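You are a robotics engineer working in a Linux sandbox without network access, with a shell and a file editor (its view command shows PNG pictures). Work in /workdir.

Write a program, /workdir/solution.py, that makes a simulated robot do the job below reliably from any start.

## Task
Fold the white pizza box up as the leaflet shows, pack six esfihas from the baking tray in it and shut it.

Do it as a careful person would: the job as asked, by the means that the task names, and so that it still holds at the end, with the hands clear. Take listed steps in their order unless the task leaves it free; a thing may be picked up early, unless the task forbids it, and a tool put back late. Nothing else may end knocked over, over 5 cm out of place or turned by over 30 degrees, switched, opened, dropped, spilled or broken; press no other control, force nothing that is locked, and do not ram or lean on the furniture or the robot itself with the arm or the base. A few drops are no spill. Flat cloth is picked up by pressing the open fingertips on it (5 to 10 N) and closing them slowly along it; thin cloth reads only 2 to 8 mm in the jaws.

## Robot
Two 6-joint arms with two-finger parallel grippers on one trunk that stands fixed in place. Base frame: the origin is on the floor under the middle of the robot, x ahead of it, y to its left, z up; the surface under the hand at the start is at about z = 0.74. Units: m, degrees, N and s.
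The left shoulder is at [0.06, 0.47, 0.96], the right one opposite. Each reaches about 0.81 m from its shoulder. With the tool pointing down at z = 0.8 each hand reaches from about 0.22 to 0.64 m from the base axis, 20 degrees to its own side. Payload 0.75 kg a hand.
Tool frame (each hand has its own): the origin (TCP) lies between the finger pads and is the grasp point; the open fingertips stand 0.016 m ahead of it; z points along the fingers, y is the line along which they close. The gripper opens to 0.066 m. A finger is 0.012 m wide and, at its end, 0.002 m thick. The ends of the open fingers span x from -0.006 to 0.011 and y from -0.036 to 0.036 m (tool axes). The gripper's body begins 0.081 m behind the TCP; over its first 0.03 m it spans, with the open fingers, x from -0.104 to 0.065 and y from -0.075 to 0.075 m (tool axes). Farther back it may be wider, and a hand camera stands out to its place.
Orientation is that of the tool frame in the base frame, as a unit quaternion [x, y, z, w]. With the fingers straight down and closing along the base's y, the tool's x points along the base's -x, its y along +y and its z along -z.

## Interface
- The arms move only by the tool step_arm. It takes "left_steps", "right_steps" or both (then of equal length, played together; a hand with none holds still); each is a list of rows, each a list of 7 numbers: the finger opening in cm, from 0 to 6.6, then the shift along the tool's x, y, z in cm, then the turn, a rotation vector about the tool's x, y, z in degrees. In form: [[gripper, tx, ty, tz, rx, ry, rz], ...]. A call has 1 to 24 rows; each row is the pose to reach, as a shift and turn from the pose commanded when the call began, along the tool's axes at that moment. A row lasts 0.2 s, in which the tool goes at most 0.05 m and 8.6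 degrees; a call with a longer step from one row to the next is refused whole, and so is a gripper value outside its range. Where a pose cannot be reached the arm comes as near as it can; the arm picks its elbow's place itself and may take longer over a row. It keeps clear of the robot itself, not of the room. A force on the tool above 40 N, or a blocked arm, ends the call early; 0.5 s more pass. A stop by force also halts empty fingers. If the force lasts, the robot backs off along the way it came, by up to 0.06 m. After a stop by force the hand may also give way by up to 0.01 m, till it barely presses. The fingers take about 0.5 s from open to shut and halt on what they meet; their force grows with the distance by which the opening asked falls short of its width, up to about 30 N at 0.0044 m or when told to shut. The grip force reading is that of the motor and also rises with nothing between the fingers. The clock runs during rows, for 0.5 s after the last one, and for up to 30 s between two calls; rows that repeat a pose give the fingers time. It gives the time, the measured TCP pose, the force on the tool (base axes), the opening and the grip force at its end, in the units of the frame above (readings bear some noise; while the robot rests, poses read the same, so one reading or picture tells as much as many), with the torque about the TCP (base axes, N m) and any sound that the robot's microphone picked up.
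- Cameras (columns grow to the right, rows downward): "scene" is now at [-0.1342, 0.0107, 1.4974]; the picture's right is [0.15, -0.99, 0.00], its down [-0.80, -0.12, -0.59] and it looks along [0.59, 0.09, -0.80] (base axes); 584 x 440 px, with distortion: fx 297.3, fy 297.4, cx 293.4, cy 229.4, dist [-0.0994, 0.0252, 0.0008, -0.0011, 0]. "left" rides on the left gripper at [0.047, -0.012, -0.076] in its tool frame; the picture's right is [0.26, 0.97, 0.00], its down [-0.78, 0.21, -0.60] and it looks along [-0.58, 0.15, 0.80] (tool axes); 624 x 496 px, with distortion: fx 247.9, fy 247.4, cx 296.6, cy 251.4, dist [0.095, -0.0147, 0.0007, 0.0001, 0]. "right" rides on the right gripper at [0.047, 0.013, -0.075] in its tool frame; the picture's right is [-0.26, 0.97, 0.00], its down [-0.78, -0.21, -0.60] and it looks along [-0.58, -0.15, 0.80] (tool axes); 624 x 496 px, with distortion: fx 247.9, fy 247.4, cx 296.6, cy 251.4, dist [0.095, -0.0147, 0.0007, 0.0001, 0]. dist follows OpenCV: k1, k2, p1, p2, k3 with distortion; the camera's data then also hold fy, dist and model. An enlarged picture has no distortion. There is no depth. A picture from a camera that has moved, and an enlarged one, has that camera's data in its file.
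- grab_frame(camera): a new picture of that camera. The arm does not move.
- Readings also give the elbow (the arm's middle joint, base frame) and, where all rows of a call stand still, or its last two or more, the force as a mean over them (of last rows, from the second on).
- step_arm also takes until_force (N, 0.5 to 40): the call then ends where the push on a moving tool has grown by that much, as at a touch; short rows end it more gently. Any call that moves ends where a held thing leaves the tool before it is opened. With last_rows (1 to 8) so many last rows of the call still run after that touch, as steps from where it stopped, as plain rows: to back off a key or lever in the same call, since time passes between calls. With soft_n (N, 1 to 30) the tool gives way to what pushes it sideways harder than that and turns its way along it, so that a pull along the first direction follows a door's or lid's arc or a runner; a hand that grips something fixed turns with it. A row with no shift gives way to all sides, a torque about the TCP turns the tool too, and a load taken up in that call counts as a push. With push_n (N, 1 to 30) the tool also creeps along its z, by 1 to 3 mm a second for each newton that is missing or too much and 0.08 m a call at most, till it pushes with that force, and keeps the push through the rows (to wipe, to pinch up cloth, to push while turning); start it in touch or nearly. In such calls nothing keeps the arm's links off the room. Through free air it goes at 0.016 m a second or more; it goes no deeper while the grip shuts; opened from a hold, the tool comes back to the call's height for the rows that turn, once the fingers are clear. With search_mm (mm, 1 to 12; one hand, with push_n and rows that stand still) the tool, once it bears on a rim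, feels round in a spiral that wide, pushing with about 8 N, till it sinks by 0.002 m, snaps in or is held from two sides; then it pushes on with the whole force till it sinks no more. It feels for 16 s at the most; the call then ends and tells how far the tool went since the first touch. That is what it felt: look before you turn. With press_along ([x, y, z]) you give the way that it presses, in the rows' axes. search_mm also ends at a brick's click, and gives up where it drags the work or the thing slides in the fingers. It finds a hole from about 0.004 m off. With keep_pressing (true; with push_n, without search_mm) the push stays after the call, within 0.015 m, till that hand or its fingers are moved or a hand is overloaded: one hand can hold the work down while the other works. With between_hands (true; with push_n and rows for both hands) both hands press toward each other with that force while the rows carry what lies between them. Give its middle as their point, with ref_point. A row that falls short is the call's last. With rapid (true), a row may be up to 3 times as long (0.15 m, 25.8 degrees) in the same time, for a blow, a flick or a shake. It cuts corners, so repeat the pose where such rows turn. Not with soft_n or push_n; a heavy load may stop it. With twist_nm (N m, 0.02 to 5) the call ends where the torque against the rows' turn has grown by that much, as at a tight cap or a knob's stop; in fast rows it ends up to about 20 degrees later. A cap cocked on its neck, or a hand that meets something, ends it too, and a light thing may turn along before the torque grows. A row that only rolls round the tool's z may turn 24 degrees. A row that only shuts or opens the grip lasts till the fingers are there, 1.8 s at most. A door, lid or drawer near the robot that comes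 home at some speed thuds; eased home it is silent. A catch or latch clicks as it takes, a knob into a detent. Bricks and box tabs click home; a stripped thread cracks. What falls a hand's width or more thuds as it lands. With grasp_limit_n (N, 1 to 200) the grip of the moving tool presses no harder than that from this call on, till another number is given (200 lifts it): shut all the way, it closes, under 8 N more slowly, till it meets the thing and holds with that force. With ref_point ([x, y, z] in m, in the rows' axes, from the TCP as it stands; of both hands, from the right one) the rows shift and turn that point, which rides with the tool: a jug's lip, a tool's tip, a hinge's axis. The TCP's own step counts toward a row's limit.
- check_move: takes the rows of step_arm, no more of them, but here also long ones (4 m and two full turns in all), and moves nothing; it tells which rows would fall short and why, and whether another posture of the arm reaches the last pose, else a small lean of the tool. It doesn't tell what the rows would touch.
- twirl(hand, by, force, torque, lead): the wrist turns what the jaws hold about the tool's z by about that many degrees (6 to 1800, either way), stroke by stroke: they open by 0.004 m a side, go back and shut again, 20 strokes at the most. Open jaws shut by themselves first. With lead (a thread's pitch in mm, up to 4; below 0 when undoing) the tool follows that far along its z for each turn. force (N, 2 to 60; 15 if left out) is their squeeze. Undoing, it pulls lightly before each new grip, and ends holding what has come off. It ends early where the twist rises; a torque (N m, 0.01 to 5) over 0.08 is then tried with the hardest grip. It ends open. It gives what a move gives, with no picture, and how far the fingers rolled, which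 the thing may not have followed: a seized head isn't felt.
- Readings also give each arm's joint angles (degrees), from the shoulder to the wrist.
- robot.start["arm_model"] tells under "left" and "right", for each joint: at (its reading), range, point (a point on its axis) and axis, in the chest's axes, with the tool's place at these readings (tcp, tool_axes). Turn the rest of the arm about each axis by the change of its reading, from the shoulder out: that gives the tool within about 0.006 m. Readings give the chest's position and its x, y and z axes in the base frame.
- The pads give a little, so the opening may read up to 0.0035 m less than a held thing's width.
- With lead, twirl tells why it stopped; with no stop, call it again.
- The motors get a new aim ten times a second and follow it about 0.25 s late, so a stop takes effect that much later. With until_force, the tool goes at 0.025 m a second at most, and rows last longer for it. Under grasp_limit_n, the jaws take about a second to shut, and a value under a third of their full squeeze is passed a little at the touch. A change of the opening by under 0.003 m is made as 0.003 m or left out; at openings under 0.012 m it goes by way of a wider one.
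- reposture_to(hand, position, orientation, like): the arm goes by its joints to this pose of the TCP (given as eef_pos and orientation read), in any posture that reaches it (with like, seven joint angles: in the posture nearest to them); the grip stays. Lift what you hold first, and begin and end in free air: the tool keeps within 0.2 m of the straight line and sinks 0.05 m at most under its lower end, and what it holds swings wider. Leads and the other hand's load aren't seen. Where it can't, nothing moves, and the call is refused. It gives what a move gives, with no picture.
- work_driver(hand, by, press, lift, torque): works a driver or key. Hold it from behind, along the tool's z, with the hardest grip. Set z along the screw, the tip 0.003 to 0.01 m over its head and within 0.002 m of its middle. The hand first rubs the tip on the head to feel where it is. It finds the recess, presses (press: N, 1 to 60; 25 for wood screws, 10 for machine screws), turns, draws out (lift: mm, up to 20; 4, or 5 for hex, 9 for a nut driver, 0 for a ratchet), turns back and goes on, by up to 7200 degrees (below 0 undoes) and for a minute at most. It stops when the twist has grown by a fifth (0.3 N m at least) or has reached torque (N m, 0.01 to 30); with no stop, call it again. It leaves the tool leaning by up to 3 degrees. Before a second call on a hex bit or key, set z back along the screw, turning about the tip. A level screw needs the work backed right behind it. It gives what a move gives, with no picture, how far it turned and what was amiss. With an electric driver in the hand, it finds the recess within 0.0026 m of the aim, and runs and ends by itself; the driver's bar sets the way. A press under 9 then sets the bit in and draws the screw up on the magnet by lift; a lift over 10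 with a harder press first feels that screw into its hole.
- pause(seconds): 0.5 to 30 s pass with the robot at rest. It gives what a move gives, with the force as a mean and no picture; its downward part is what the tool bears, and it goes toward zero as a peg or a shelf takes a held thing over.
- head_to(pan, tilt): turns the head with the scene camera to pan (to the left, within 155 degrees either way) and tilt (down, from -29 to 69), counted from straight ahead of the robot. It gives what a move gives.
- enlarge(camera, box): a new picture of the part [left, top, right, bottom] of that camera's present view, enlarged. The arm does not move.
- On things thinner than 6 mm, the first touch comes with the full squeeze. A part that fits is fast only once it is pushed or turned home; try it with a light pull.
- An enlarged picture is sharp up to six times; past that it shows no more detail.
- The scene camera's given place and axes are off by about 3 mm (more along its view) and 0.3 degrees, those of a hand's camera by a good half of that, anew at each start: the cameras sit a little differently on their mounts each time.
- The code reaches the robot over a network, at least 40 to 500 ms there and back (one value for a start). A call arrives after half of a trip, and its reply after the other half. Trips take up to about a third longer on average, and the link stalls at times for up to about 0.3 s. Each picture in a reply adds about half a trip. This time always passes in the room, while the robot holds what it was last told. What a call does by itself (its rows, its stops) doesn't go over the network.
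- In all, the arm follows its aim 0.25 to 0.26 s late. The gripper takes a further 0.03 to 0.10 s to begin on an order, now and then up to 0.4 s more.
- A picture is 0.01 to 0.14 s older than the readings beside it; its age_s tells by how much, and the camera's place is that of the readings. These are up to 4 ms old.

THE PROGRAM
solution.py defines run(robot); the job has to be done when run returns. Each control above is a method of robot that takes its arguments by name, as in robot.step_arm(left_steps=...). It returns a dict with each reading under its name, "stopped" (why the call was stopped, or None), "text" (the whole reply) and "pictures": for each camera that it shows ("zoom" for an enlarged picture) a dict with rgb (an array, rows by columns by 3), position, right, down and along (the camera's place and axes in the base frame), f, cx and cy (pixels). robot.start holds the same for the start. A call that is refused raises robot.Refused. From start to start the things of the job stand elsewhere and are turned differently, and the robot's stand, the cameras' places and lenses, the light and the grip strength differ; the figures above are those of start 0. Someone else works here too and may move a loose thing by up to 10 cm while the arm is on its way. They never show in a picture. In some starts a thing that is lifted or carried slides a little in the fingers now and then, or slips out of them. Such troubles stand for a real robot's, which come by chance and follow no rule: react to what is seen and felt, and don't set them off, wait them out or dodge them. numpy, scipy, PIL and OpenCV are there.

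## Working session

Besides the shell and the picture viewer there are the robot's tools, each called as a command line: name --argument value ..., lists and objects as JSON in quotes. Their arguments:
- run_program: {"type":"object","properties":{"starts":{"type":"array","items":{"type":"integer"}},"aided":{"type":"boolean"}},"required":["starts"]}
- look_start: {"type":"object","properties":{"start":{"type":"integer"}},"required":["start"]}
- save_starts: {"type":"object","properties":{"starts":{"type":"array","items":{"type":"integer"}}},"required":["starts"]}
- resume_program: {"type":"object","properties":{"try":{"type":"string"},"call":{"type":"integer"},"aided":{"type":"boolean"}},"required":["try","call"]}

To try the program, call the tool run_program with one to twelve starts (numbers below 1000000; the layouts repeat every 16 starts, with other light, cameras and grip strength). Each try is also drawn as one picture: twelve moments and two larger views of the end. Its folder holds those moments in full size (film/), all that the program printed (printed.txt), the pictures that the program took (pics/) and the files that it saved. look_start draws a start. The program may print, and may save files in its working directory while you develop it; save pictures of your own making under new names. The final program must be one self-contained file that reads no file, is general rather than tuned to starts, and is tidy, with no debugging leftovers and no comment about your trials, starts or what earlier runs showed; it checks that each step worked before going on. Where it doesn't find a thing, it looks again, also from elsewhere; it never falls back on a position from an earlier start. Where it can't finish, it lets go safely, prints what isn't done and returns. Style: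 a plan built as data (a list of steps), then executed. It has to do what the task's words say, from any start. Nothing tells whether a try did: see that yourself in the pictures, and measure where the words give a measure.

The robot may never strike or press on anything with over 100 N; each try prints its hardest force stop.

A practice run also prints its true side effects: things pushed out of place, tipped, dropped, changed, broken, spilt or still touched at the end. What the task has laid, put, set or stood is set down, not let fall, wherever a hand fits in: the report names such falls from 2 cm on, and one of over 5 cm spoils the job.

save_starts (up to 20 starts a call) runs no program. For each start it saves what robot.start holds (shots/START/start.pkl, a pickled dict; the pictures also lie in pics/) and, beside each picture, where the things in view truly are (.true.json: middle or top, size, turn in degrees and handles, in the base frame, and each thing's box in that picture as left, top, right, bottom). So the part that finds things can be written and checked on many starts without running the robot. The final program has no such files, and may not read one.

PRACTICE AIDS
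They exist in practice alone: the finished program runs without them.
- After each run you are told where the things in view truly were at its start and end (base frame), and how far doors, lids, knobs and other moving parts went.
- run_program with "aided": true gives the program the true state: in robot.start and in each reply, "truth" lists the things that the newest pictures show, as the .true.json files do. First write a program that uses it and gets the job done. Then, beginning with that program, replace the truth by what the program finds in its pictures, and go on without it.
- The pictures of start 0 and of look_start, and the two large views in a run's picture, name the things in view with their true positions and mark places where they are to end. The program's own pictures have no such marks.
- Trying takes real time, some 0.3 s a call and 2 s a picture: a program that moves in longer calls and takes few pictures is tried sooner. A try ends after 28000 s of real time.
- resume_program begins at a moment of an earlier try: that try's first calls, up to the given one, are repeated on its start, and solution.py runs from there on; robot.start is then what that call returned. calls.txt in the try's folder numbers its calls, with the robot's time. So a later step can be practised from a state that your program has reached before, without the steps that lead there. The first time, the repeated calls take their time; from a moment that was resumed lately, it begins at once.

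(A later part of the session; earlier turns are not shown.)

```bash
cd /workdir; cat src/c_vision.py; ls runs | tail -20
```

```text
# ---------------------------------------------------------------- seeing

class View:
    """A picture without distortion, its camera's pose, and maps of how bright and how brown it is."""

    def __init__(self, picture, room, slack=4.0, correct=lambda *pose: pose):
        self.f, self.centre = float(picture['f']), np.array([picture['cx'], picture['cy']], float)
        rgb = np.ascontiguousarray(picture['rgb'][..., :3])
        if picture.get('dist') is not None:
            lens = np.array([[self.f, 0, self.centre[0]], [0, picture.get('fy', self.f), self.centre[1]], [0, 0, 1]])
            square = lens.copy()
            square[1, 1] = self.f
            rgb = cv2.undistort(rgb, lens, np.array(picture['dist'], float), None, square)
        self.rgb = cv2.GaussianBlur(rgb.astype(np.float32), (0, 0), 0.6)
        self.stated = (1000 * np.array(picture['position'], float),
                       np.column_stack([unit(picture[k]) for k in ('right', 'down', 'along')]))
        self.eye, self.axes = correct(*self.stated)
        self.slack, self.shift = slack, np.zeros(3)  # how far the camera may be off, and how far it has been moved
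        # White is the brightest of what lies well below the horizon.
        coarse = np.stack(np.meshgrid(np.arange(0, rgb.shape[1], 3), np.arange(0, rgb.shape[0], 3)), -1)
        downward = unit(self.rays(coarse))[..., 2] < -0.35
        below = self.rgb[::3, ::3][downward]
        self.rgb /= below[below[:, 2] >= np.percentile(below[:, 2], 95)].mean(0)
        red, self.light = self.rgb[..., 0], np.ascontiguousarray(self.rgb[..., 2])
        self.brown = (red - self.light) / (red + self.light + np.float32(0.1))
        # What is white in front of the bare table must be card (1), and what is brown cannot be (-1).
        self.bare = cv2.resize(np.float32(room.is_bare(self.on_level(coarse, TABLE)) & downward), rgb.shape[1::-1])
        self.card = self.bare * np.clip((self.light - 0.35) / 0.15, 0, 1) * (self.brown < 0.1) - (self.brown > 0.15)
        thin = np.ones((5, 5))
        self.solid = (cv2.erode(self.card, thin).clip(0) + cv2.dilate(self.card, thin).clip(-1, 0))[::3, ::3]

    def shifted(self, shift):
        view = copy(self)
        view.eye, view.shift = self.eye + shift, self.shift + shift
        return view

    def project(self, points):
        p = (points - self.eye) @ self.axes
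        return p[..., :2] / np.maximum(p[..., 2:], 1) * self.f + self.centre

    def rays(self, pixels):
        p = (pixels - self.centre) / self.f
        return np.concatenate([p, np.ones_like(p[..., :1])], -1) @ self.axes.T

    def on_level(self, pixels, z):
        rays = self.rays(np.asarray(pixels, float))
        return self.eye + rays * (z - self.eye[2]) / np.minimum(rays[..., 2:], -1e-3)

    def covers(self, pixels, border=3):
        return ((pixels > border) & (pixels < np.array(self.light.shape[::-1]) - 1 - border)).all(-1)

    @staticmethod
    def sample(image, pixels):
        if not pixels.size:
            return np.zeros(pixels.shape[:2])
        return cv2.remap(image, pixels.astype(np.float32), None, cv2.INTER_LINEAR, borderMode=cv2.BORDER_CONSTANT)


Edges = namedtuple('Edges', 'points panel pixels normals weights')


def expected_edges(view, box, panels=None):
    """The points where a white face should end against the table or a cut edge, with normals off the face."""
    frames = box.frames()
    chosen = slice(None) if panels is None else panels[SLABS.panel]
    panel = SLABS.panel[chosen]
    points = np.einsum('nij,nj->ni', frames[0][panel], SLABS.points[chosen]) + frames[1][panel]
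    pixels = view.project(points)
    along = view.project(points + np.einsum('nij,nj->ni', frames[0][panel], SLABS.tangents[chosen])) - pixels
    scale = view.f / np.linalg.norm(points - view.eye, axis=1)
    normals, weights = unit(along[:, ::-1] * [1, -1]), np.minimum(1, np.linalg.norm(along, axis=1) / scale)
    keep = view.covers(pixels) & (view.f < scale * 2.2 * ((points - view.eye) @ view.axes[:, 2]))

    def beside(*offsets):
        rays = view.rays(np.vstack([pixels[keep] + offset * normals[keep] for offset in offsets]))
        return box.shows(view.eye, rays, frames).reshape(len(offsets), -1)

    before, after = beside(-0.3, 0.3)
    normals[keep] *= np.where(after == WHITE, -1, 1)[:, None]
    keep[keep] = before + after == WHITE + BROWN
    # What is seen edge on is too thin to be told from its neighbours.
    keep[keep] = (beside(-3.5, -1.5, 1.2).T == (WHITE, WHITE, BROWN)).all(1)
    return Edges(*(a[keep] for a in (points, panel, pixels, normals, weights)))


def edge_evidence(view, edges, reach):
    """Across each edge: offsets in pixels, the step from card to brown there, and whether it should be in sight."""
    offsets = np.arange(-reach - 2, reach + 2.1, 0.5)
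    line = edges.pixels[:, None] + edges.normals[:, None] * offsets[:, None]
    beside = edges.normals[:, None, ::-1] * [1.5, -1.5]
    light, brown = (sum(view.sample(image, line + k * beside) for k in (-1, 0, 1)) / 3
                    for image in (view.light, view.brown))
    inside, browner = light[:, 1:-7], np.maximum(brown[:, 6:-2], brown[:, 8:]) - brown[:, :-8]
    lit = (light[:, 2:-6] - light[:, 6:-2]) / (inside + 0.05) * np.clip(browner / 0.08, 0, 1)
    shaded = 1.5 * (brown[:, 6:-2] - brown[:, 2:-6]) * (brown[:, :-8] < 0.1) * (inside < 0.55)
    step = np.maximum(lit * np.clip((inside - 0.3) / 0.1, 0, 1), shaded * np.clip((inside - 0.15) / 0.1, 0, 1))
    behind_robot = ((light < 0.38) & (brown < 0.06)).mean(1) > 0.4
    return offsets[4:-4], step, view.sample(view.bare, line[:, -1:])[:, 0] * ~behind_robot


def edge_tally(view, box, panels=None):
    """For each panel, how many of its expected edge points are in the picture, and how many should be."""
    edges = expected_edges(view, box, panels)
    _, step, in_sight = edge_evidence(view, edges, 2)
    found = np.clip(step.max(1) / 0.2, 0, 1)
    return np.array([np.bincount(edges.panel, edges.weights * count, len(NAMES))
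                     for count in (found, np.maximum(found, in_sight))], float)


def covered(view, box):
    """How well the box's silhouette covers card and keeps off the table, in square centimetres."""
    points, mask = box.rim(), np.zeros(view.solid.shape, np.uint8)
    ahead = (points - view.eye) @ view.axes[:, 2] > 30
    pixels = np.round(view.project(points) / 3).astype(np.int32)
    for panel in np.unique(SLABS.panel[ahead]):
        cv2.fillConvexPoly(mask, cv2.convexHull(pixels[ahead & (SLABS.panel == panel)]), 1)
    return view.solid[mask > 0].sum() * (0.3 * (view.eye[2] - TABLE) / view.f) ** 2


Matches = namedtuple('Matches', 'points panel gradients misses weights')


def match_edges(view, box, reach):
    """Edge points with their miss in pixels, and the miss's gradient for a shift of each point."""
    edges = expected_edges(view, box)
    offsets, step, _ = edge_evidence(view, edges, reach)
    best = (np.minimum(step, 0.2 + 0.2 * step) * (1 - 0.3 * (offsets / reach) ** 2)).argmax(1)
    rows = np.arange(len(best))
    low, peak, high = (step[rows, np.clip(best + k, 0, len(offsets) - 1)] for k in (-1, 0, 1))
    misses = -offsets[best] - np.clip(0.25 * (high - low) / np.maximum(2 * peak - low - high, 1e-3), -0.5, 0.5)
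    slant = (edges.normals * (edges.pixels - view.centre)).sum(1)
    depth = (edges.points - view.eye) @ view.axes[:, 2]
    gradients = np.c_[edges.normals * view.f, -slant] @ view.axes.T / depth[:, None]
    weights = edges.weights * np.clip((peak - 0.06) / 0.1, 0, 1)
    return Matches(edges.points, edges.panel, gradients, misses, weights)


def swing_columns(matches, axes, pivots):
    """Change of each miss per degree that the points swing about each of these axes."""
    moved = np.cross(axes, matches.points[:, None] - pivots)
    return np.radians(np.einsum('nkj,nj->nk', moved, matches.gradients))


def robust_step(columns, misses, weights, scale, offset, spread):
    """Least-squares change that discounts far misses, under a prior that wants the offset undone."""
    change = np.zeros(columns.shape[1])
    for width in (2 * scale, scale, scale):
        left = misses + columns @ change
        weighted = columns.T * weights / (1 + (left / width) ** 2) ** 2 / (2 * scale) ** 2
        change = -np.linalg.solve(weighted @ columns + np.diag(spread ** -2.0),
                                  weighted @ misses + offset / spread ** 2)
    return change


def align_camera(view, box):
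    """Move a view's camera until the box's edges fit, and note how firmly they hold it."""
    eye, axes = view.eye, view.axes
    for reach in (40, 30, 20, 12, 8, 5, 3, 2, 2):
        matches = match_edges(view, box, reach)
        columns = -np.c_[matches.gradients, swing_columns(matches, np.eye(3), view.eye)]
        offset = np.r_[view.eye - eye, turn_of(view.axes @ axes.T)]
        change = robust_step(columns, matches.misses, matches.weights, 0.25 * reach, offset, np.repeat([12.0, 4], 3))
        view.eye, view.axes = view.eye + change[:3], turn(change[3:]) @ view.axes
    scatter = 4 * np.linalg.inv(columns.T * matches.weights @ columns + 1e-3 * np.eye(6))
    view.firmness = np.linalg.inv(np.linalg.cholesky(scatter + np.diag(np.repeat([0.7, 0.15], 3) ** 2)))
    return Fit([view], box).agreement() > 0.6


class Fit(namedtuple('Fit', 'views box')):
    """A box and the pictures that it is matched to."""

    def tally(self, panels=None):
        return sum(edge_tally(view, self.box, panels) for view in self.views)

    def agreement(self):
        """The share of the expected edges that is seen."""
        found, due = self.tally().sum(1)
        return found / (due + 10)

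    def merit(self, panels=None):
        """How well the box explains the pictures, by its edges and by its silhouette."""
        return self.tally(panels).sum(1) @ (1, -0.5) + sum(
            3 * covered(view, self.box) - np.sum((view.shift / view.slack) ** 2) for view in self.views)

    def searched(self, radius, swing, pitch):
        """With the box at the place where, in the first picture, its outline has card inside and table outside."""
        view, box = self.views[0], self.box
        edges = expected_edges(view, box)
        if len(edges.points) < 10:
            return self
        scale = view.f / np.linalg.norm(edges.points - view.eye, axis=1, keepdims=True)
        card = cv2.GaussianBlur(view.card, (0, 0), max(1.0, pitch * scale.mean() / 3))
        pixels = np.vstack([edges.pixels + edges.normals * scale * k * pitch for k in (-0.8, 0.8)])
        face = box.shows(view.eye, view.rays(pixels)) != BROWN
        points = view.on_level(pixels, np.tile(edges.points[:, 2:], (2, 1)))
        every = max(1, len(points) // 400)
        points, signs = box.to_box(points)[::every], (face - face.mean())[::every] / (face.var() + 0.01)
        shifts = np.arange(-radius, radius + 1, pitch)
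        shifts = np.stack(np.meshgrid(shifts, shifts, [0]), -1).reshape(-1, 3)
        best = (-np.inf, None)
        for yaw in np.arange(-swing, swing + 0.1, pitch / 3):
            moved = Box(box.place + [0, 0, yaw]).to_world(points) + shifts[:, None]
            scores = view.sample(card, view.project(moved)) @ signs / len(signs)
            scores -= 1e-4 * (np.linalg.norm(shifts, axis=1) + abs(yaw))
            best = max(best, (scores.max(), (*shifts[scores.argmax()][:2], yaw)))
        return Fit(self.views, Box(box.place + best[1], box.angles))

    def refined(self, spread, reaches, leeway=(30, 30, 10)):
        """With place, angles and cameras fitted to the edges, sought within each of these reaches in turn.

        The spread tells how far each angle may be from the given one, the leeway the same for the place.
        """
        views, box, count = self.views, self.box.copy(), len(NAMES) + 2
        spread = np.r_[leeway, spread[1:], np.repeat([view.slack for view in views], 3)]
        for reach in reaches:
            parts = []
            for view, own in zip(views, np.eye(len(views))):
                matches = match_edges(view, box, reach)
                swings = swing_columns(matches, *box.frames()[2:]) * CARRIES.T[matches.panel]
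                parts.append((np.c_[matches.gradients[:, :2], swings, -np.kron(own, matches.gradients)],
                              matches.misses, matches.weights))
            offset = np.concatenate([box.place - self.box.place, (box.angles - self.box.angles)[1:]]
                                    + [view.shift for view in views])
            change = robust_step(*map(np.concatenate, zip(*parts)), 0.25 * reach, offset, spread)
            box.place += change[:3]
            box.angles[1:] += change[3:count]
            views = [view.shifted(shift) for view, shift in zip(views, change[count:].reshape(-1, 3))]
        return Fit(views, box)

    def scanned(self, name, span):
        """With one crease at the angle within this span that explains the pictures best."""
        panels, now = CARRIES[NAMES.index(name)], self.box[name]
        fits = [Fit(self.views, self.box.bent({name: now + change}))
                for change in np.arange(-span, span + 1, 1 if name in LONG else 3) if -13 < now + change < 127]
        return max(fits + [self], key=lambda fit: fit.merit(panels) - min(4, abs(fit.box[name] - now) / 5))

    def rescanned(self, names):
        """With these creases sought through their whole range."""
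        fit, loose = self, np.isin(NAMES, names)
        for span in (120, 12):
            for name in names:
                fit = fit.scanned(name, span)
            fit = fit.refined(np.where(loose, GIVE, FIXED), (5, 3))
        return fit.refined(np.where(loose, 2 * GIVE, GIVE), (5, 3, 2, 2))


def with_parents(names):
    """These creases and those that they hang on, from the base outward."""
    parts = {part for name in names for part in lineage(name)[:1 if name in LONG else 3]}
    return [name for name in NAMES[1:] if name in parts]


def locate(views, box, outcomes):
    """Match the box to pictures, after a move that may have left its creases at any of these angles."""
    guesses, fits = [box.bent(outcome) for outcome in outcomes] + [box], []
    worked = with_parents(name for outcome in outcomes for name in outcome)
    loose = np.isin(NAMES, worked)

    def worth(fit):
        surprise = [np.minimum(abs(fit.box.angles - guess.angles) / 3, np.where(loose, 8, 20)) for guess in guesses]
        return fit.merit() - np.sum(surprise, 1).min()

    for searches in ([(0, 0, 5), (25, 6, 5)], [(130, 30, 10)]):
        for guess, search in product(guesses, searches):
            fit = Fit(views, guess).searched(*search).refined(np.where(loose, GIVE, FIXED), (12, 8, 5))
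            fits.append(fit.refined(np.where(loose, 2 * GIVE, GIVE), (5, 3, 2, 2)))
        best = max(fits, key=worth)
        found, due = best.tally()
        for names in filter(None, (worked, with_parents(np.array(NAMES)[due - 2 * found > 8]))):
            best = max(best, best.rescanned(names), key=worth)
        fits = [best]
        if best.agreement() > 0.75:
            break
    if best.agreement() > 0.55:
        # A slight change in a crease that was left alone is taken for noise.
        return Box(best.box.place, np.where(loose | (abs(best.box.angles - box.angles) > GIVE / 2),
                                            best.box.angles, box.angles))


def find_esfihas(view, middle, radius):
    """The middles of the dark fillings in light crusts that lie round this point."""
    span = np.arange(-radius, radius + 1, 1.5)
    grid = np.stack(np.meshgrid(middle[0] + span, middle[1] + span, [TABLE + 14]), -1)[:, :, 0]
    pixels = view.project(grid)
    rgb, food = view.sample(view.rgb, pixels), view.sample(view.brown, pixels) > 0.15
    offsets = 1.5 * np.mgrid[-24:25, -24:25]
    distance, quarters = np.hypot(*offsets), [(a * offsets[0] >= 0) & (b * offsets[1] >= 0)
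                                              for a, b in product((1, -1), repeat=2)]

    def ring(image, inner, outer, part=True):
        kernel = (distance >= inner) & (distance < outer) & part
        return cv2.filter2D(image.astype(np.float32), -1, kernel / kernel.sum(), borderType=cv2.BORDER_CONSTANT)

    yellow = rgb[..., 1] - rgb[..., 2]
    crust, filling = np.min([ring(yellow, 16, 24, part) for part in quarters], 0), ring(yellow, 0, 12)
    likeness = (crust - filling) / (ring(rgb[..., 0], 0, 24) + 0.1) * ring(food, 0, 23) ** 3
    score = likeness + 0.5 * (ring(food, 20, 26) - ring(food, 26, 32)) * (likeness > 0.015)
    peaks = (score == ndimage.maximum_filter(score, 25)) & (score > 0.2) & (likeness > 0.02)
    return list(grid[peaks][np.argsort(-score[peaks])])


102_start1
103_start1
104_start1
105_start0
105_start10
105_start14
105_start2
105_start3
105_start4
105_start7
105_start8
106_start0
106_start10
106_start4
106_start8
107_start4
108_start1
109_start1
110_start1
111_start1
```

```bash
cd /workdir; cat runs/111_start1/log.txt | cut -c1-200; cat src/h_move.py | sed -n 15,55p
```

```text
   1 head_to  f=55 nW=91 l=-2 fW=90 nbe=82 bw=9 fbe=84
RESUMED /workdir/state2/1684.90_0.3561.pkl 1684.0 [340.1 222.6 -10.6] [ 0.  90.6 88.2 90.   8.8 -2.5 55.2 92.7 89.  82.  91.2 92.4 88.9 84.5 89.9]
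MARK 2
   3 reposture_to  fs=91
   5 reposture_to  wt=91 iw=88 fw=89 nfe=90
   6 swing_to r @ -2 -100 115 e -1 -0 6 F -5 -10 1 g 65.9 0N ns=90 box 340 223 -10  
 confirm right True 8 pic 3 t 1692 place 340 224 -10 d -0.4 1.8 -0.6  
   9 fingers r @ -2 -99 115 e -2 0 6 F -3 -7 1 g 0.0 26N  box 340 223 -10  
   10 hold_front r @ -1 -120 36 e 0 1 1 F -3 -6 3 g 0.0 26N  box 340 223 -10  
   11 hold_front r @ -0 -114 35 e 1 -1 -1 F -4 -9 4 g 0.0 26N  box 342 231 -10  
   12 hold_front r @ -1 -117 57 e 0 1 -1 F -1 0 -4 g 0.0 26N  box 342 232 -10  
   13 touch r @ -3 -103 57 e -1 -0 -1 F -3 -10 2 g 0.0 26N  box 342 232 -10  
   14 settle r @ -2 -102 58 e -1 1 0 F -4 -8 2 g 0.0 26N  box 342 232 -10  
   15 settle r @ -0 -102 59 e 1 1 1 F 3 10 -5 g 0.0 26N  box 342 232 -10  
   16 settle r @ -3 -103 57 e -2 -1 -1 F 5 9 -5 g 0.0 26N  box 342 232 -10  
   17 touch r @ -2 -102 51 e -0 2 5 F -4 -6 8 g 0.0 26N  box 343 234 -10  
   18 bear r @ -6 -103 51 e -3 -1 -0 F 2 1 9 g 0.0 26N  box 343 234 -10  
   19 guide_flap l @ 0 281 142 e 2 263 60 F 6 4 -4 g 50.2 0N l=8 box 343 234 -10  
   20 guide_flap l @ -0 74 117 e 1 55 35 F 1 2 4 g 50.0 0N l=26 bw=91 box 343 234 -10  
   21 guide_flap l @ -2 20 83 e -0 2 1 F 0 2 4 g 50.0 0N l=68 box 343 234 -10  
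SNAP swept 4 right -6.9 -103.3 50.9 F 0 0 10 bw=90.6 l=68.3 f=55.1 fW=89.9 nW=91.2
   23 guide_flap r @ -6 -102 49 e -1 -0 0 F -1 -8 14 g 0.0 26N f=88 l=67 box 343 234 -10  
SNAP pivot 5 right -6.3 -102.1 49.4 F -1 -8 14 bw=90.6 l=67.0 f=88.5 fW=89.9 nW=91.2
   25 guide_flap l @ -1 19 81 e 1 3 1 F -5 8 8 g 50.0 0N f=92 l=70 box 343 233 -10  
SNAP 70 6 right -6.5 -101.1 49.5 F -2 -7 14 bw=90.6 l=69.9 f=92.3 fW=89.9 nW=91.2
   27 guide_flap l @ -1 17 79 e 1 4 1 F -4 7 8 g 49.8 0N f=94 l=72 box 343 233 -10  
SNAP 72 7 right -6.5 -101.1 49.4 F -2 -6 14 bw=90.6 l=71.9 f=94.1 fW=89.9 nW=91.2
   29 guide_flap l @ -0 16 78 e 2 7 3 F -5 15 17 g 50.0 0N  box 343 233 -10  
SNAP 74 8 right -6.3 -101.2 49.4 F -2 -7 14 bw=90.6 l=71.9 f=94.4 fW=89.9 nW=91.2
   31 guide_flap l @ 0 9 74 e 2 2 1 F -3 9 8 g 50.0 0N f=97 l=76 box 343 233 -10  
SNAP 76 9 right -6.5 -101.2 49.4 F -0 -6 14 bw=90.6 l=76.2 f=96.8 fW=89.9 nW=91.2
   33 guide_flap l @ -3 2 69 e -1 -1 -0 F 3 2 6 g 50.2 0N f=92 l=80 fw=90 box 343 235 -10  
SNAP 78 10 right -6.4 -104.5 47.2 F 1 -4 14 bw=90.6 l=79.9 f=92.8 fW=89.9 nW=91.2
   35 guide_flap l @ -2 1 68 e -1 -1 3 F -2 7 15 g 50.2 0N  box 343 235 -10  
SNAP 80 11 right -6.3 -104.6 47.1 F -0 -4 15 bw=90.6 l=79.7 f=93.0 fW=89.9 nW=91.2
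   37 guide_flap l @ -2 1 68 e -1 -0 8 F -10 14 24 g 50.3 1N  box 343 235 -10  
SNAP 83 12 right -6.1 -104.7 47.0 F -0 -4 15 bw=90.6 l=79.7 f=93.0 fW=89.9 nW=91.2
   39 guide_flap l @ -3 1 68 e -1 0 13 F -8 17 32 g 50.3 1N  box 344 235 -10  
SNAP 86 13 right -7.1 -104.8 47.0 F 1 -5 16 bw=90.6 l=79.6 f=93.1 fW=89.9 nW=91.2
   41 shut_lid r @ -8 -116 59 e 1 -0 0 F 5 13 -2 g 0.0 26N fw=89 box 345 232 -10  
   42 shut_lid r @ -9 -225 84 e 1 1 -0 F 4 8 -2 g 0.0 26N  box 345 232 -10  
   43 shut_lid l @ -3 1 69 e 1 -2 21 F -3 2 4 g 50.3 1N wt=94 box 345 232 -10  ['stopped in row 2 (left hand): the force on the tool passed its limit at 52 N (the readings are from after the stop); th
again stopped in row 2 (left hand): the force on the tool passed its limit at 52 N (the readings are from after the stop); the commanded pose is now the measured one
   44 fingers l @ 4 3 69 e 1 0 0 F 0 2 2 g 65.9 0N f=87 l=83 bw=87 box 339 231 -9  
   45 let_go l @ 5 33 111 e 1 0 -0 F -1 -0 -4 g 65.9 0N f=86 l=84 fbe=89 box 339 231 -9  
   46 fingers r @ -8 -225 83 e -0 0 -0 F -2 -1 1 g 65.9 0N  box 339 231 -9  
   47 swing_to r @ -5 -215 297 e 1 2 -15 F 1 1 -2 g 65.9 0N nbe=89 box 339 231 -9  
 LID 53 pic 15 t 1750 place 341 233 -10 d 2.0 2.2 -0.8 bw=85 l=86 f=86 BAD nbe 82/89 fbe 84/89

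def handles(cell):
    """The flaps by which the box may be moved, with the poses for that and what using each costs."""
    box = cell.box
    for side in ('far side', 'near side'):
        for crease in creases(cell, side, (0, 60, -60)) * bool(box[side] > RAISED):
            yield crease, grip_on(crease), [], 0 if box[side] >= 60 else 3
    for ear in EARS:
        for crease in ear_creases(cell, ear) * bool(box[PANELS[ear].parent] < 8):
            if box[ear] > RAISED:
                yield crease, grip_on(crease), [], 2
            else:
                yield (crease, [crease.at(64, 8, -42, 28, OUTSIDE), crease.astride(48, 24)],
                       [crease.at(60, 0, -7, OPEN, OUTSIDE), crease.at(-14, 3, 34, 58, INSIDE)], 4)


def plan_move(cell, places, room):
    """The handle, posture and place that give most room for the next move, or get nearest to such a place."""
    arm, start = cell.left, cell.box.place
    good = places[room >= min(5, room.max() - 1)]
    short, short_now = (cKDTree(good * EFFORT).query(p * EFFORT)[0] for p in (places, start))
    depth = cKDTree(places[room < 1] * EFFORT).query(places * EFFORT)[0] if (room < 1).any() else 0
    worth = (0.5 * np.clip(room, 0, 12) + 8 * np.minimum(depth, 0.3) - 10 * short
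             - abs(places - start) @ EFFORT - 0.03 * abs(places[:, 2]))
    now = min(0, cell.room.for_box(cell.box, cell.here())[0]) - 5
    ways = [start + share * (places - start) for share in (0.25, 0.5, 0.75, 1)]
    clear = np.all([cell.room.for_box(cell.box, way) > now for way in ways[:3]], 0)
    clear &= (abs(places - start) @ EFFORT > 0.12) & (short < short_now - 0.05)
    best = (-np.inf, None)
    for (crease, poses, prying, cost), posture in product(handles(cell), (BENT, FLIPPED)):
        reach = 2 + min(cell.room_for([prying or poses], cell.here())[0],
                        cell.margins(arm, poses, posture, cell.here())[0])
        if reach > -8:
            carried = np.min([cell.margins(arm, poses[-2:], posture, way) for way in ways]
                             + [cell.margins(arm, poses, posture, places) + 2], 0)
            scores = np.where(clear & (carried > -5), worth - cost + 2 * np.minimum(carried, min(0, reach)), -np.inf)
            best = max(best, (scores.max(), (crease, posture, places[scores.argmax()])), key=lambda pair: pair[0])
    return best[1]


def move_box(cell, crease, posture, place):
```

```bash
cd /workdir; sed -n '/^def hold_front/,$p' src_bak_0750/i_pack.py; for r in 105_start2 105_start3 105_start7 106_start8; do echo == $r; awk '/STEP shut_lid/{f=1} f' runs/$r/log.txt | grep -v swing_to | cut -c1-170 | head -60; done
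```

```text
def hold_front(cell):
    """Press the right fingertips on the front wall; returns their pose for the flap to slide down on."""
    right = cell.right
    right.go(on_wall_top(cell, 35).above(60), PLANAR)
    expect(cell.confirm(right, 0.25), 'the box has moved')
    right.fingers(0)
    pose, upright = on_wall_top(cell, 48), on_wall_top(cell, 27)
    right.touch(pose, 2)
    right.bear(cell.box.axes[:, 1] - 10 * UP)
    miss = right.pose().point - pose.point
    expect(abs(miss @ cell.box.axes[:, 1]) < 4 and -8 < miss[2] < 3, 'the right hand has missed the wall top')
    return upright._replace(point=upright.point + miss)


def guide_flap(cell, upright):
    """Swing the lid over, bend the flap in with the right fingers' edge, and let it slide down that into the box."""
    left, right, inward = cell.left, cell.right, cell.box.axes[:, 1]

    def is_down():
        return left.pose().point[2] < TABLE + 64

    left.path(lid_sweep(cell.box), step=15)
    right.path([upright], 2 * inward - 12 * UP)
    expect(right.pose().point[2] > upright.point[2] - 7, 'the right hand has slipped off the wall top')
    for angle in (71, 74, 78, 83):
        left.path([behind_lid(cell.box, 90, angle)], -2 * (inward + UP), step=6)
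        if np.linalg.norm(left.read('force')) > 27:
            break
    if not is_down():
        # The flap stands on the wall top: push it off.
        right.bear(0)
        right.move(right.goal.point + 3 * UP)
        right.move(right.goal.point + 10 * inward, 4 * inward, step=3)
    expect(is_down(), 'the flap does not go in')


def shut_lid(cell):
    """The left hand swings the lid shut and presses it home; the right holds the box and guides the flap."""
    left, right = cell.left, cell.right
    cell.require(lambda places: station_room(cell, places, []))
    left.go(lid_sweep(cell.box)[0], cell.choose([cell.box], lid_sweep)[1])
    upright = hold_front(cell)
    box, inward, cell.outcomes = cell.box, cell.box.axes[:, 1], [SHUT, AJAR]
    try:
        guide_flap(cell, upright)
        last = [([behind_lid(box, 90, 90)], 7), ([behind_lid(box, 90, 90).above(100)], 0)]
    except Retry as reason:
        print('again:', reason)
        left.path([behind_lid(box, 90, 52)])
        last = [(lid_sweep(box.bent(AJAR))[-3::-1], 0)]
    right.move(right.pose().point + 12 * UP - 14 * inward)
    right.move(right.goal.point + 25 * UP - 110 * inward, step=30)
    for poses, push in last:
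        left.path(poses, push)
== 105_start2
STEP shut_lid call 893 real 1550
 confirm right True 898 pic 164 t 1783 place 345 81 -15 d -0.1 -0.9 0.8  BAD f 51/55
   899 fingers r @ 4 -102 113 e 2 -1 4 F -0 -3 2 g 0.0 21N  box 345 82 -16  
   900 touch r @ 2 -101 59 e -0 0 1 F 2 1 3 g 0.0 22N  box 345 82 -16  
   901 touch r @ 2 -103 50 e 0 1 4 F -4 -7 10 g 0.0 22N fw=91 box 347 85 -16  
   902 bear r @ 2 -104 50 e 0 -0 0 F 2 1 10 g 0.0 22N fw=89 box 347 85 -16  
   903 guide_flap l @ -6 272 153 e -4 254 70 F 7 1 -2 g 50.0 0N l=9 box 347 85 -16  
   904 guide_flap l @ -1 74 108 e 0 56 26 F 3 -1 5 g 50.0 0N bw=91 l=29 box 347 85 -16  
   905 guide_flap l @ -1 21 82 e 1 3 0 F -4 6 3 g 50.0 0N l=68 box 347 85 -16  
   906 guide_flap r @ 1 -105 48 e -1 -2 -1 F -4 -9 16 g 0.0 22N f=85 l=67 box 347 85 -16  
   907 guide_flap l @ 0 18 79 e 1 5 -0 F -4 10 6 g 50.0 0N f=91 l=72 box 347 85 -16  
   908 guide_flap l @ 1 16 78 e 2 8 3 F -5 16 12 g 50.7 2N  box 347 85 -16  
   909 guide_flap l @ 2 10 71 e 3 6 2 F -3 12 10 g 50.3 1N f=94 l=77 box 347 85 -16  
   910 guide_flap l @ -4 -1 60 e -3 -3 -0 F -4 6 4 g 50.0 0N f=93 l=86 box 347 85 -16  
   911 shut_lid r @ 2 -118 59 e 0 0 -0 F 5 6 -3 g 0.0 21N  box 347 85 -16  
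   912 shut_lid r @ 4 -229 84 e 0 -1 -1 F 4 5 -3 g 0.0 22N bw=89 box 347 85 -16  
   913 shut_lid l @ -4 -0 48 e -3 -1 -0 F -6 7 13 g 50.3 1N bw=87 f=85 l=94 box 347 85 -16  
   914 shut_lid l @ -1 3 147 e -0 2 -1 F -1 1 -4 g 50.0 0N  box 347 85 -16  
   915 fingers r @ 4 -229 84 e 0 -1 -1 F -0 2 0 g 65.6 0N  box 347 85 -16  
   918 fingers l @ 0 2 150 e 1 1 2 F 2 -1 -3 g 66.0 0N  box 347 85 -16  
 LID 923 pic 166 t 1834 place 345 86 -15 d -1.8 1.9 0.9 bw=88 l=95 f=61 
the box is packed and shut
== 105_start3
STEP shut_lid call 926 real 1539
 confirm right True 931 pic 162 t 1754 place 337 38 -5 d -2.8 -0.6 -0.4  BAD fw 93/89
   932 fingers r @ -3 -101 112 e -0 -1 3 F -3 -3 1 g 0.0 24N  box 340 39 -5  
   933 touch r @ -3 -102 57 e -1 -0 -1 F 1 1 4 g 0.0 24N  box 340 39 -5  
   934 settle r @ -2 -102 58 e -0 -0 -0 F -1 -4 2 g 0.0 23N  box 340 39 -5  
   935 touch r @ -1 -101 48 e 1 0 2 F -4 -3 7 g 0.0 24N  box 340 39 -5  
   936 bear r @ -2 -102 47 e -1 -1 -0 F -0 -1 11 g 0.0 24N  box 340 39 -5  
   937 guide_flap l @ -2 285 142 e 0 263 59 F -1 1 -4 g 49.9 0N l=8 box 340 39 -5  
   938 guide_flap l @ -0 77 116 e 2 56 33 F -0 0 5 g 49.9 0N l=25 bw=91 box 340 39 -5  
   939 guide_flap l @ 2 28 84 e 4 6 2 F -9 14 9 g 50.2 1N l=66 box 340 39 -5  
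   940 guide_flap r @ -1 -102 46 e 0 -3 0 F -4 -10 20 g 0.0 24N nfe=91 f=95 box 341 37 -6  
   941 guide_flap l @ 1 23 79 e 5 5 1 F -2 10 5 g 49.7 0N f=98 l=70 box 341 37 -6  
   942 guide_flap l @ 1 20 77 e 5 7 2 F -5 14 10 g 49.9 0N l=72 box 341 37 -6  
   943 guide_flap l @ 2 17 73 e 6 7 4 F -8 19 14 g 50.2 1N nfe=90 l=75 box 341 37 -6  
   944 guide_flap l @ 3 15 71 e 7 8 11 F -10 28 25 g 50.2 1N l=76 box 341 37 -6  
   945 bear r @ -2 -106 46 e 0 -2 0 F -1 -3 -0 g 0.0 23N f=91 l=86 bw=89 box 341 37 -5  
   946 guide_flap r @ -2 -104 47 e 1 -1 -2 F -0 -1 -4 g 0.0 24N  box 341 37 -5  
   947 guide_flap r @ -6 -103 52 e -5 8 3 F -3 -9 2 g 0.0 24N f=88 l=89 box 342 54 -5  
   948 shut_lid r @ -7 -117 63 e -0 -0 -1 F 5 6 -3 g 0.0 23N  box 342 54 -5  
   949 shut_lid r @ -6 -227 88 e 1 0 -1 F 3 5 -2 g 0.0 24N  box 342 54 -5  
   950 shut_lid l @ -7 -12 47 e -4 -1 -1 F -6 7 12 g 49.9 0N f=87 l=93 box 342 55 -5  
   951 shut_lid l @ -3 -10 147 e -0 1 -1 F -1 0 -4 g 49.9 0N f=85 l=95 box 342 55 -5  
   952 fingers r @ -6 -230 89 e 1 -2 -0 F 4 5 -2 g 65.5 0N  box 342 55 -5  
   955 fingers l @ -3 -10 150 e 1 1 2 F -1 1 -4 g 65.8 0N  box 342 55 -5  
 LID 960 pic 164 t 1807 place 343 55 -5 d 1.6 0.3 -0.0 bw=86 l=92 f=64 
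the box is packed and shut
== 105_start7
STEP shut_lid call 977 real 1514
 confirm right True 982 pic 174 t 1661 place 330 197 -1 d 0.9 -0.0 0.2  BAD f 51/55
   983 fingers r @ 6 -98 116 e 0 1 7 F -3 -6 1 g 0.0 19N  box 329 197 -1  
   984 touch r @ -1 -98 59 e -4 3 1 F 0 2 3 g 0.0 19N  box 329 197 -1  
   985 settle r @ 2 -102 56 e -1 -2 -2 F -0 -0 1 g 0.0 18N  box 329 197 -1  
   986 settle r @ 2 -102 57 e -1 -1 -2 F -3 -6 1 g 0.0 19N  box 329 197 -1  
   987 settle r @ 2 -100 58 e -1 1 0 F -4 -6 3 g 0.0 19N  box 329 197 -1  
   988 touch r @ 3 -101 48 e 1 0 2 F -4 -5 6 g 0.0 20N  box 329 197 -1  
   989 bear r @ -1 -101 48 e -4 -0 -1 F 2 3 9 g 0.0 19N  box 329 197 -1  
   990 guide_flap l @ -0 287 140 e -1 265 58 F 4 4 -3 g 50.0 0N l=9 box 329 197 -1  
   991 guide_flap l @ 2 77 115 e 1 54 32 F 3 -0 5 g 50.0 0N bw=91 l=26 box 329 197 -1  
   992 guide_flap l @ 1 26 83 e 1 4 1 F -5 6 5 g 50.0 0N l=67 box 330 197 -1  
   993 guide_flap r @ -14 -96 46 e -11 3 -0 F -3 -6 15 g 0.0 19N f=94 box 331 196 -1  
   994 guide_flap l @ 1 21 80 e 2 3 1 F -3 8 6 g 50.0 0N l=70 f=96 box 331 196 -1  
   995 guide_flap l @ 1 18 77 e 2 5 2 F -8 15 14 g 50.0 0N l=72 box 331 196 -1  
   996 guide_flap l @ 1 12 70 e 2 3 1 F -5 10 9 g 50.0 0N l=77 f=98 box 331 196 -1  
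   997 guide_flap l @ -3 6 61 e -2 -2 1 F -6 5 6 g 50.0 0N l=87 f=90 box 331 196 -1  
   998 shut_lid r @ -3 -115 57 e 2 -1 -1 F 4 11 -4 g 0.0 19N  box 331 196 -1  
   999 shut_lid r @ -3 -223 82 e 1 1 -1 F 4 6 -3 g 0.0 19N bw=87 box 331 196 -1  
   1000 shut_lid l @ -2 7 47 e -1 1 -1 F -6 4 13 g 50.0 0N bw=89 l=93 f=87 box 331 197 -1  
   1001 shut_lid l @ -2 7 146 e -1 1 -2 F -1 -1 -5 g 50.0 0N l=94 f=85 box 331 197 -1  
   1002 fingers r @ -3 -225 82 e 1 -0 -1 F 3 7 -3 g 65.5 0N  box 331 197 -1  
   1005 fingers l @ -1 6 149 e 1 1 1 F 1 -1 -5 g 65.9 0N  box 331 197 -1  
   1007 reposture_to  fbe=89
 LID 1010 pic 176 t 1707 place 335 197 -1 d 3.6 0.6 0.2 bw=90 l=89 f=66 BAD fbe 85/89 bw 90/88 nbe 82/89
the box is packed and shut
== 106_start8
STEP shut_lid call 1024 real 1600
 confirm right True 1030 pic 261 t 1802 place 348 141 -15 d 0.9 1.2 -0.5  BAD f 50/56
   1031 fingers r @ 2 -100 113 e 0 -1 4 F -3 -5 0 g 0.0 26N  box 347 140 -15  
   1032 touch r @ 0 -98 60 e -0 1 1 F 1 2 2 g 0.0 26N  box 347 140 -15  
   1033 settle r @ 0 -100 57 e -0 -1 -1 F 2 1 3 g 0.0 26N  box 347 140 -15  
   1034 settle r @ 1 -98 58 e 0 1 -0 F -0 -2 -5 g 0.0 26N  box 347 140 -15  
   1035 touch r @ 2 -97 51 e 1 2 5 F -4 -4 8 g 0.0 26N  box 347 140 -15  
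   1036 bear r @ 1 -99 50 e -1 -2 -0 F 1 -1 10 g 0.0 26N  box 347 140 -15  
   1037 guide_flap l @ 2 269 162 e 1 246 80 F 8 3 -3 g 49.6 0N l=9 box 347 140 -15  
   1038 guide_flap l @ 3 82 96 e 3 58 14 F 2 1 5 g 49.6 0N l=30 bw=91 box 347 140 -15  
   1039 guide_flap l @ 1 27 83 e 1 2 1 F -5 5 3 g 49.6 0N l=67 box 347 139 -15  
   1040 guide_flap r @ 2 -96 49 e 1 1 -0 F -2 -5 14 g 0.0 26N l=65 f=90 box 347 139 -15  
   1041 guide_flap l @ 3 23 80 e 3 4 1 F -4 9 7 g 49.6 0N l=70 f=98 box 347 139 -15  
   1042 guide_flap l @ 3 21 78 e 3 6 2 F -5 14 11 g 50.0 1N l=72 f=100 box 347 139 -15  
   1043 guide_flap l @ 2 13 71 e 2 2 2 F -3 7 7 g 49.6 0N l=77 f=104 box 347 139 -15  
   1044 guide_flap l @ 3 13 71 e 2 4 11 F -9 17 22 g 50.0 1N  box 347 139 -15  
   1045 bear r @ 5 -100 49 e 3 -1 1 F 1 -1 0 g 0.0 26N l=88 f=89 box 348 142 -15  
   1046 guide_flap r @ 1 -100 50 e -1 -1 -2 F 4 6 -4 g 0.0 26N  box 348 142 -15  
   1047 guide_flap r @ -3 -100 55 e -4 5 4 F -6 -12 2 g 0.0 25N  box 352 157 -15  
   1048 shut_lid r @ -4 -112 67 e -1 1 -0 F 4 9 -4 g 0.0 25N  box 352 157 -15  
   1049 shut_lid r @ -3 -222 92 e 0 2 0 F 4 7 -2 g 0.0 26N  box 352 157 -15  
   1050 shut_lid l @ -2 -13 47 e -3 -1 -1 F -6 5 12 g 49.6 0N l=95 f=85 box 352 158 -15  
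   1051 shut_lid l @ -1 -11 147 e -2 1 -1 F -1 -1 -5 g 49.6 0N  box 352 158 -15  
   1052 fingers r @ -3 -225 92 e 1 -0 -0 F 3 5 -2 g 65.9 0N  box 352 158 -15  
   1055 fingers l @ 0 -10 148 e 0 2 0 F 0 -0 -4 g 65.5 0N  box 352 158 -15  
 LID 1060 pic 263 t 1856 place 361 161 -15 d 8.5 3.2 -0.6 bw=86 l=96 f=57 
the box is packed and shut
```

```bash
cd /workdir; for r in 106_start0 106_start4 106_start10; do echo == $r; awk '/STEP shut_lid/{f=1} f' runs/$r/log.txt | grep -v "swing_to\|settle\|reposture" | cut -c1-150 | head -24; done
```

```text
== 106_start0
STEP shut_lid call 989 real 1490
 confirm right True 995 pic 254 t 1749 place 350 26 -15 d 0.7 1.8 0.2  BAD f 56/60
   996 fingers r @ 2 -98 112 e 0 -1 3 F -2 -4 2 g 0.0 21N  box 350 25 -15  
   997 touch r @ 1 -99 58 e -1 -1 -0 F -0 0 3 g 0.0 22N  box 350 25 -15  
   998 touch r @ 2 -92 51 e -0 4 5 F -2 -4 9 g 0.0 21N  box 349 23 -15  
   999 bear r @ 2 -93 51 e -0 -0 -0 F 1 3 8 g 0.0 22N  box 349 23 -15  
   1000 guide_flap l @ -3 275 161 e -3 248 78 F -0 1 -5 g 50.2 0N l=9 box 349 22 -15  
   1001 guide_flap l @ 2 88 96 e 1 60 13 F 1 1 4 g 49.8 0N bw=91 l=25 fbe=90 box 349 22 -15  
   1002 guide_flap l @ 2 32 82 e 2 5 -0 F -5 7 3 g 49.8 0N l=66 box 349 22 -15  
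   1003 guide_flap r @ 2 -91 48 e 1 -2 -1 F -2 -4 13 g 0.0 21N f=100 l=63 box 349 21 -15  
   1004 guide_flap l @ 4 33 86 e 4 8 7 F -6 19 15 g 50.5 2N  box 349 20 -15  
   1005 guide_flap l @ 3 30 81 e 6 5 6 F -2 12 10 g 49.8 0N f=115 l=67 box 349 14 -16  
   1006 guide_flap l @ 4 30 80 e 6 8 11 F -7 22 21 g 51.2 4N  box 349 13 -16  
   1007 bear r @ 2 -87 43 e 1 -1 -0 F -3 -4 1 g 0.0 21N f=117 box 350 12 -16  
   1008 guide_flap r @ 3 -88 43 e 1 -2 -3 F 3 -0 -8 g 0.0 21N  box 350 11 -17  
   1009 guide_flap r @ 1 -83 39 e 1 -9 -7 F -9 -24 0 g 0.0 21N bw=88 f=148 l=71 box 350 10 -16  
again: the flap does not go in
   1010 shut_lid l @ -1 49 92 e -1 1 -2 F 5 -4 -4 g 49.8 0N bw=84 f=102 box 349 28 -18  
   1011 shut_lid r @ 4 -98 59 e -0 -0 -1 F 4 5 -5 g 0.0 22N bw=82 f=78 l=64 box 349 28 -18  
   1012 shut_lid r @ 9 -209 83 e -1 -2 -2 F 4 4 -3 g 0.0 22N nbe=89 box 349 28 -18  
   1013 shut_lid l @ -6 134 266 e -1 1 -102 F -1 1 -4 g 49.8 0N l=40 box 349 28 -18  
   1014 shut_lid l @ -6 133 367 e -1 -0 -2 F -1 0 -5 g 49.8 0N  box 349 28 -18  
   1015 fingers r @ 9 -210 83 e -1 -2 -2 F 1 -1 -0 g 66.0 0N  box 349 28 -18  
   1018 fingers l @ -6 133 369 e -0 -1 1 F 4 -2 -0 g 66.0 0N  box 349 28 -18  
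== 106_start4
STEP shut_lid call 980 real 1503
 confirm right True 986 pic 247 t 1730 place 349 135 -11 d -2.4 2.4 0.2  
   987 fingers r @ 2 -99 114 e 0 -1 5 F -4 -7 1 g 0.0 15N  box 352 133 -11  
   988 touch r @ -2 -97 60 e -1 1 2 F 1 2 3 g 0.0 15N  box 352 133 -11  
   991 touch r @ -2 -94 50 e -1 3 3 F -2 -6 5 g 0.0 16N  box 351 131 -11  
   992 bear r @ -3 -93 49 e -0 -0 -0 F 1 2 8 g 0.0 15N  box 351 130 -11  
   993 guide_flap l @ -4 274 163 e -2 247 80 F 6 3 -3 g 49.9 0N l=9 box 351 130 -11  
   994 guide_flap l @ -1 88 96 e 1 60 13 F 0 2 5 g 50.1 0N bw=91 l=25 box 351 130 -11  
   995 guide_flap l @ -2 31 82 e 1 4 0 F -5 7 5 g 50.4 1N l=66 box 351 130 -11  
   996 guide_flap r @ -2 -92 46 e 0 -2 -2 F -2 -6 14 g 0.0 15N wt=94 iw=86 l=63 f=99 box 351 128 -11  
   997 guide_flap l @ -1 30 79 e 2 6 1 F -3 10 7 g 49.9 0N l=68 f=107 box 351 128 -11  
   998 guide_flap l @ -0 29 77 e 3 9 2 F -6 16 12 g 50.6 2N l=70 f=108 box 351 128 -11  
   999 guide_flap l @ 1 28 76 e 4 13 8 F -9 24 24 g 52.0 4N f=111 box 351 128 -11  
   1000 bear r @ -2 -93 46 e 2 -2 0 F -2 -9 2 g 0.0 15N f=113 box 353 126 -11  
   1001 guide_flap r @ -1 -92 46 e 3 -3 -3 F 2 -2 -5 g 0.0 15N  box 353 125 -11  
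   1002 guide_flap r @ -1 -90 43 e 4 -10 -6 F -12 -35 6 g 0.0 15N bw=85 l=77 f=112 box 354 125 -11  
again: the flap does not go in
   1003 shut_lid l @ -3 36 95 e -0 0 1 F 6 -3 -3 g 49.9 0N l=67 f=66 box 354 148 -13  
   1004 shut_lid r @ -5 -109 64 e 1 1 1 F 6 9 -3 g 0.0 15N  box 354 148 -13  
   1005 shut_lid r @ -0 -219 87 e 1 0 -1 F 4 7 -3 g 0.0 15N bw=83 nbe=89 fbe=89 box 354 148 -13  
   1006 shut_lid l @ -7 120 267 e -2 -1 -101 F -1 -0 -5 g 49.9 0N l=43 box 353 148 -13  
   1007 shut_lid l @ -6 120 367 e -1 -1 -1 F -0 -0 -5 g 49.9 0N  box 353 148 -13  
   1008 fingers r @ 1 -219 87 e 2 -0 -1 F 3 6 -2 g 66.0 0N  box 353 148 -13  
   1011 fingers l @ -6 120 369 e -1 -1 1 F 0 1 -2 g 66.0 0N  box 353 148 -13  
== 106_start10
STEP shut_lid call 1171 real 1669
 confirm right True 1177 pic 298 t 1832 place 357 59 -20 d 2.4 0.8 -0.9  
   1178 fingers r @ 1 -95 114 e 1 0 5 F -1 -2 1 g 0.0 26N  box 354 59 -19  
   1179 touch r @ 2 -99 58 e 1 0 -0 F 1 1 3 g 0.0 26N  box 354 59 -19  
   1180 touch r @ 1 -94 50 e -1 3 4 F -1 -5 6 g 0.0 25N  box 353 57 -19  
   1181 bear r @ 0 -94 49 e -0 -0 -0 F 0 4 7 g 0.0 26N  box 353 57 -19  
   1182 guide_flap l @ 5 282 152 e 2 255 69 F 8 -0 -3 g 50.2 0N l=8 box 353 56 -19  
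   1183 guide_flap l @ 5 88 104 e 3 61 22 F 1 2 4 g 49.9 0N l=21 bw=91 box 353 56 -19  
   1184 guide_flap l @ 4 31 83 e 2 4 0 F -3 6 3 g 49.9 0N l=66 box 353 56 -19  
   1185 guide_flap r @ 0 -92 46 e 1 -1 -2 F -2 -8 15 g 0.0 26N f=93 l=63 box 353 55 -19  
   1186 guide_flap l @ 5 28 81 e 3 5 3 F -3 12 8 g 50.2 1N f=103 l=67 box 353 55 -19  
   1187 guide_flap l @ 5 24 77 e 4 6 2 F -1 10 7 g 50.2 0N f=108 l=71 box 353 55 -19  
   1188 guide_flap l @ 6 22 75 e 5 8 6 F -5 17 14 g 50.8 3N l=72 box 353 55 -19  
   1189 guide_flap l @ 7 21 75 e 5 9 15 F -7 22 26 g 51.7 6N f=109 box 353 55 -19  
   1190 bear r @ 1 -92 46 e 0 -0 -0 F -1 -6 1 g 0.0 25N  box 353 54 -19  
   1191 guide_flap r @ 2 -93 46 e 1 -2 -3 F 0 -3 -5 g 0.0 26N wt=94 iw=86 box 354 53 -20  
   1192 guide_flap r @ 2 -89 43 e 2 -9 -6 F -13 -31 8 g 0.0 25N l=79 bw=85 box 354 52 -20  
again: the flap does not go in
   1193 shut_lid l @ 2 37 94 e -0 1 -0 F 6 -3 -4 g 49.9 0N f=96 l=77 box 358 72 -21  
   1194 shut_lid r @ 1 -109 62 e -0 0 -0 F 5 7 -4 g 0.0 26N f=64 l=67 box 359 73 -21  
   1195 shut_lid r @ 5 -217 86 e 1 2 -1 F 2 5 -3 g 0.0 26N nbe=89 bw=83 fbe=89 box 359 73 -21  
   1196 shut_lid l @ 0 120 268 e 0 -1 -100 F -0 -0 -4 g 49.9 0N l=45 box 359 73 -21  
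   1197 shut_lid l @ -1 120 369 e -1 -1 0 F 2 0 -4 g 49.9 0N  box 359 73 -21  
   1198 fingers r @ 5 -218 86 e 2 1 -1 F 3 4 -3 g 66.0 0N  box 359 73 -21  
```

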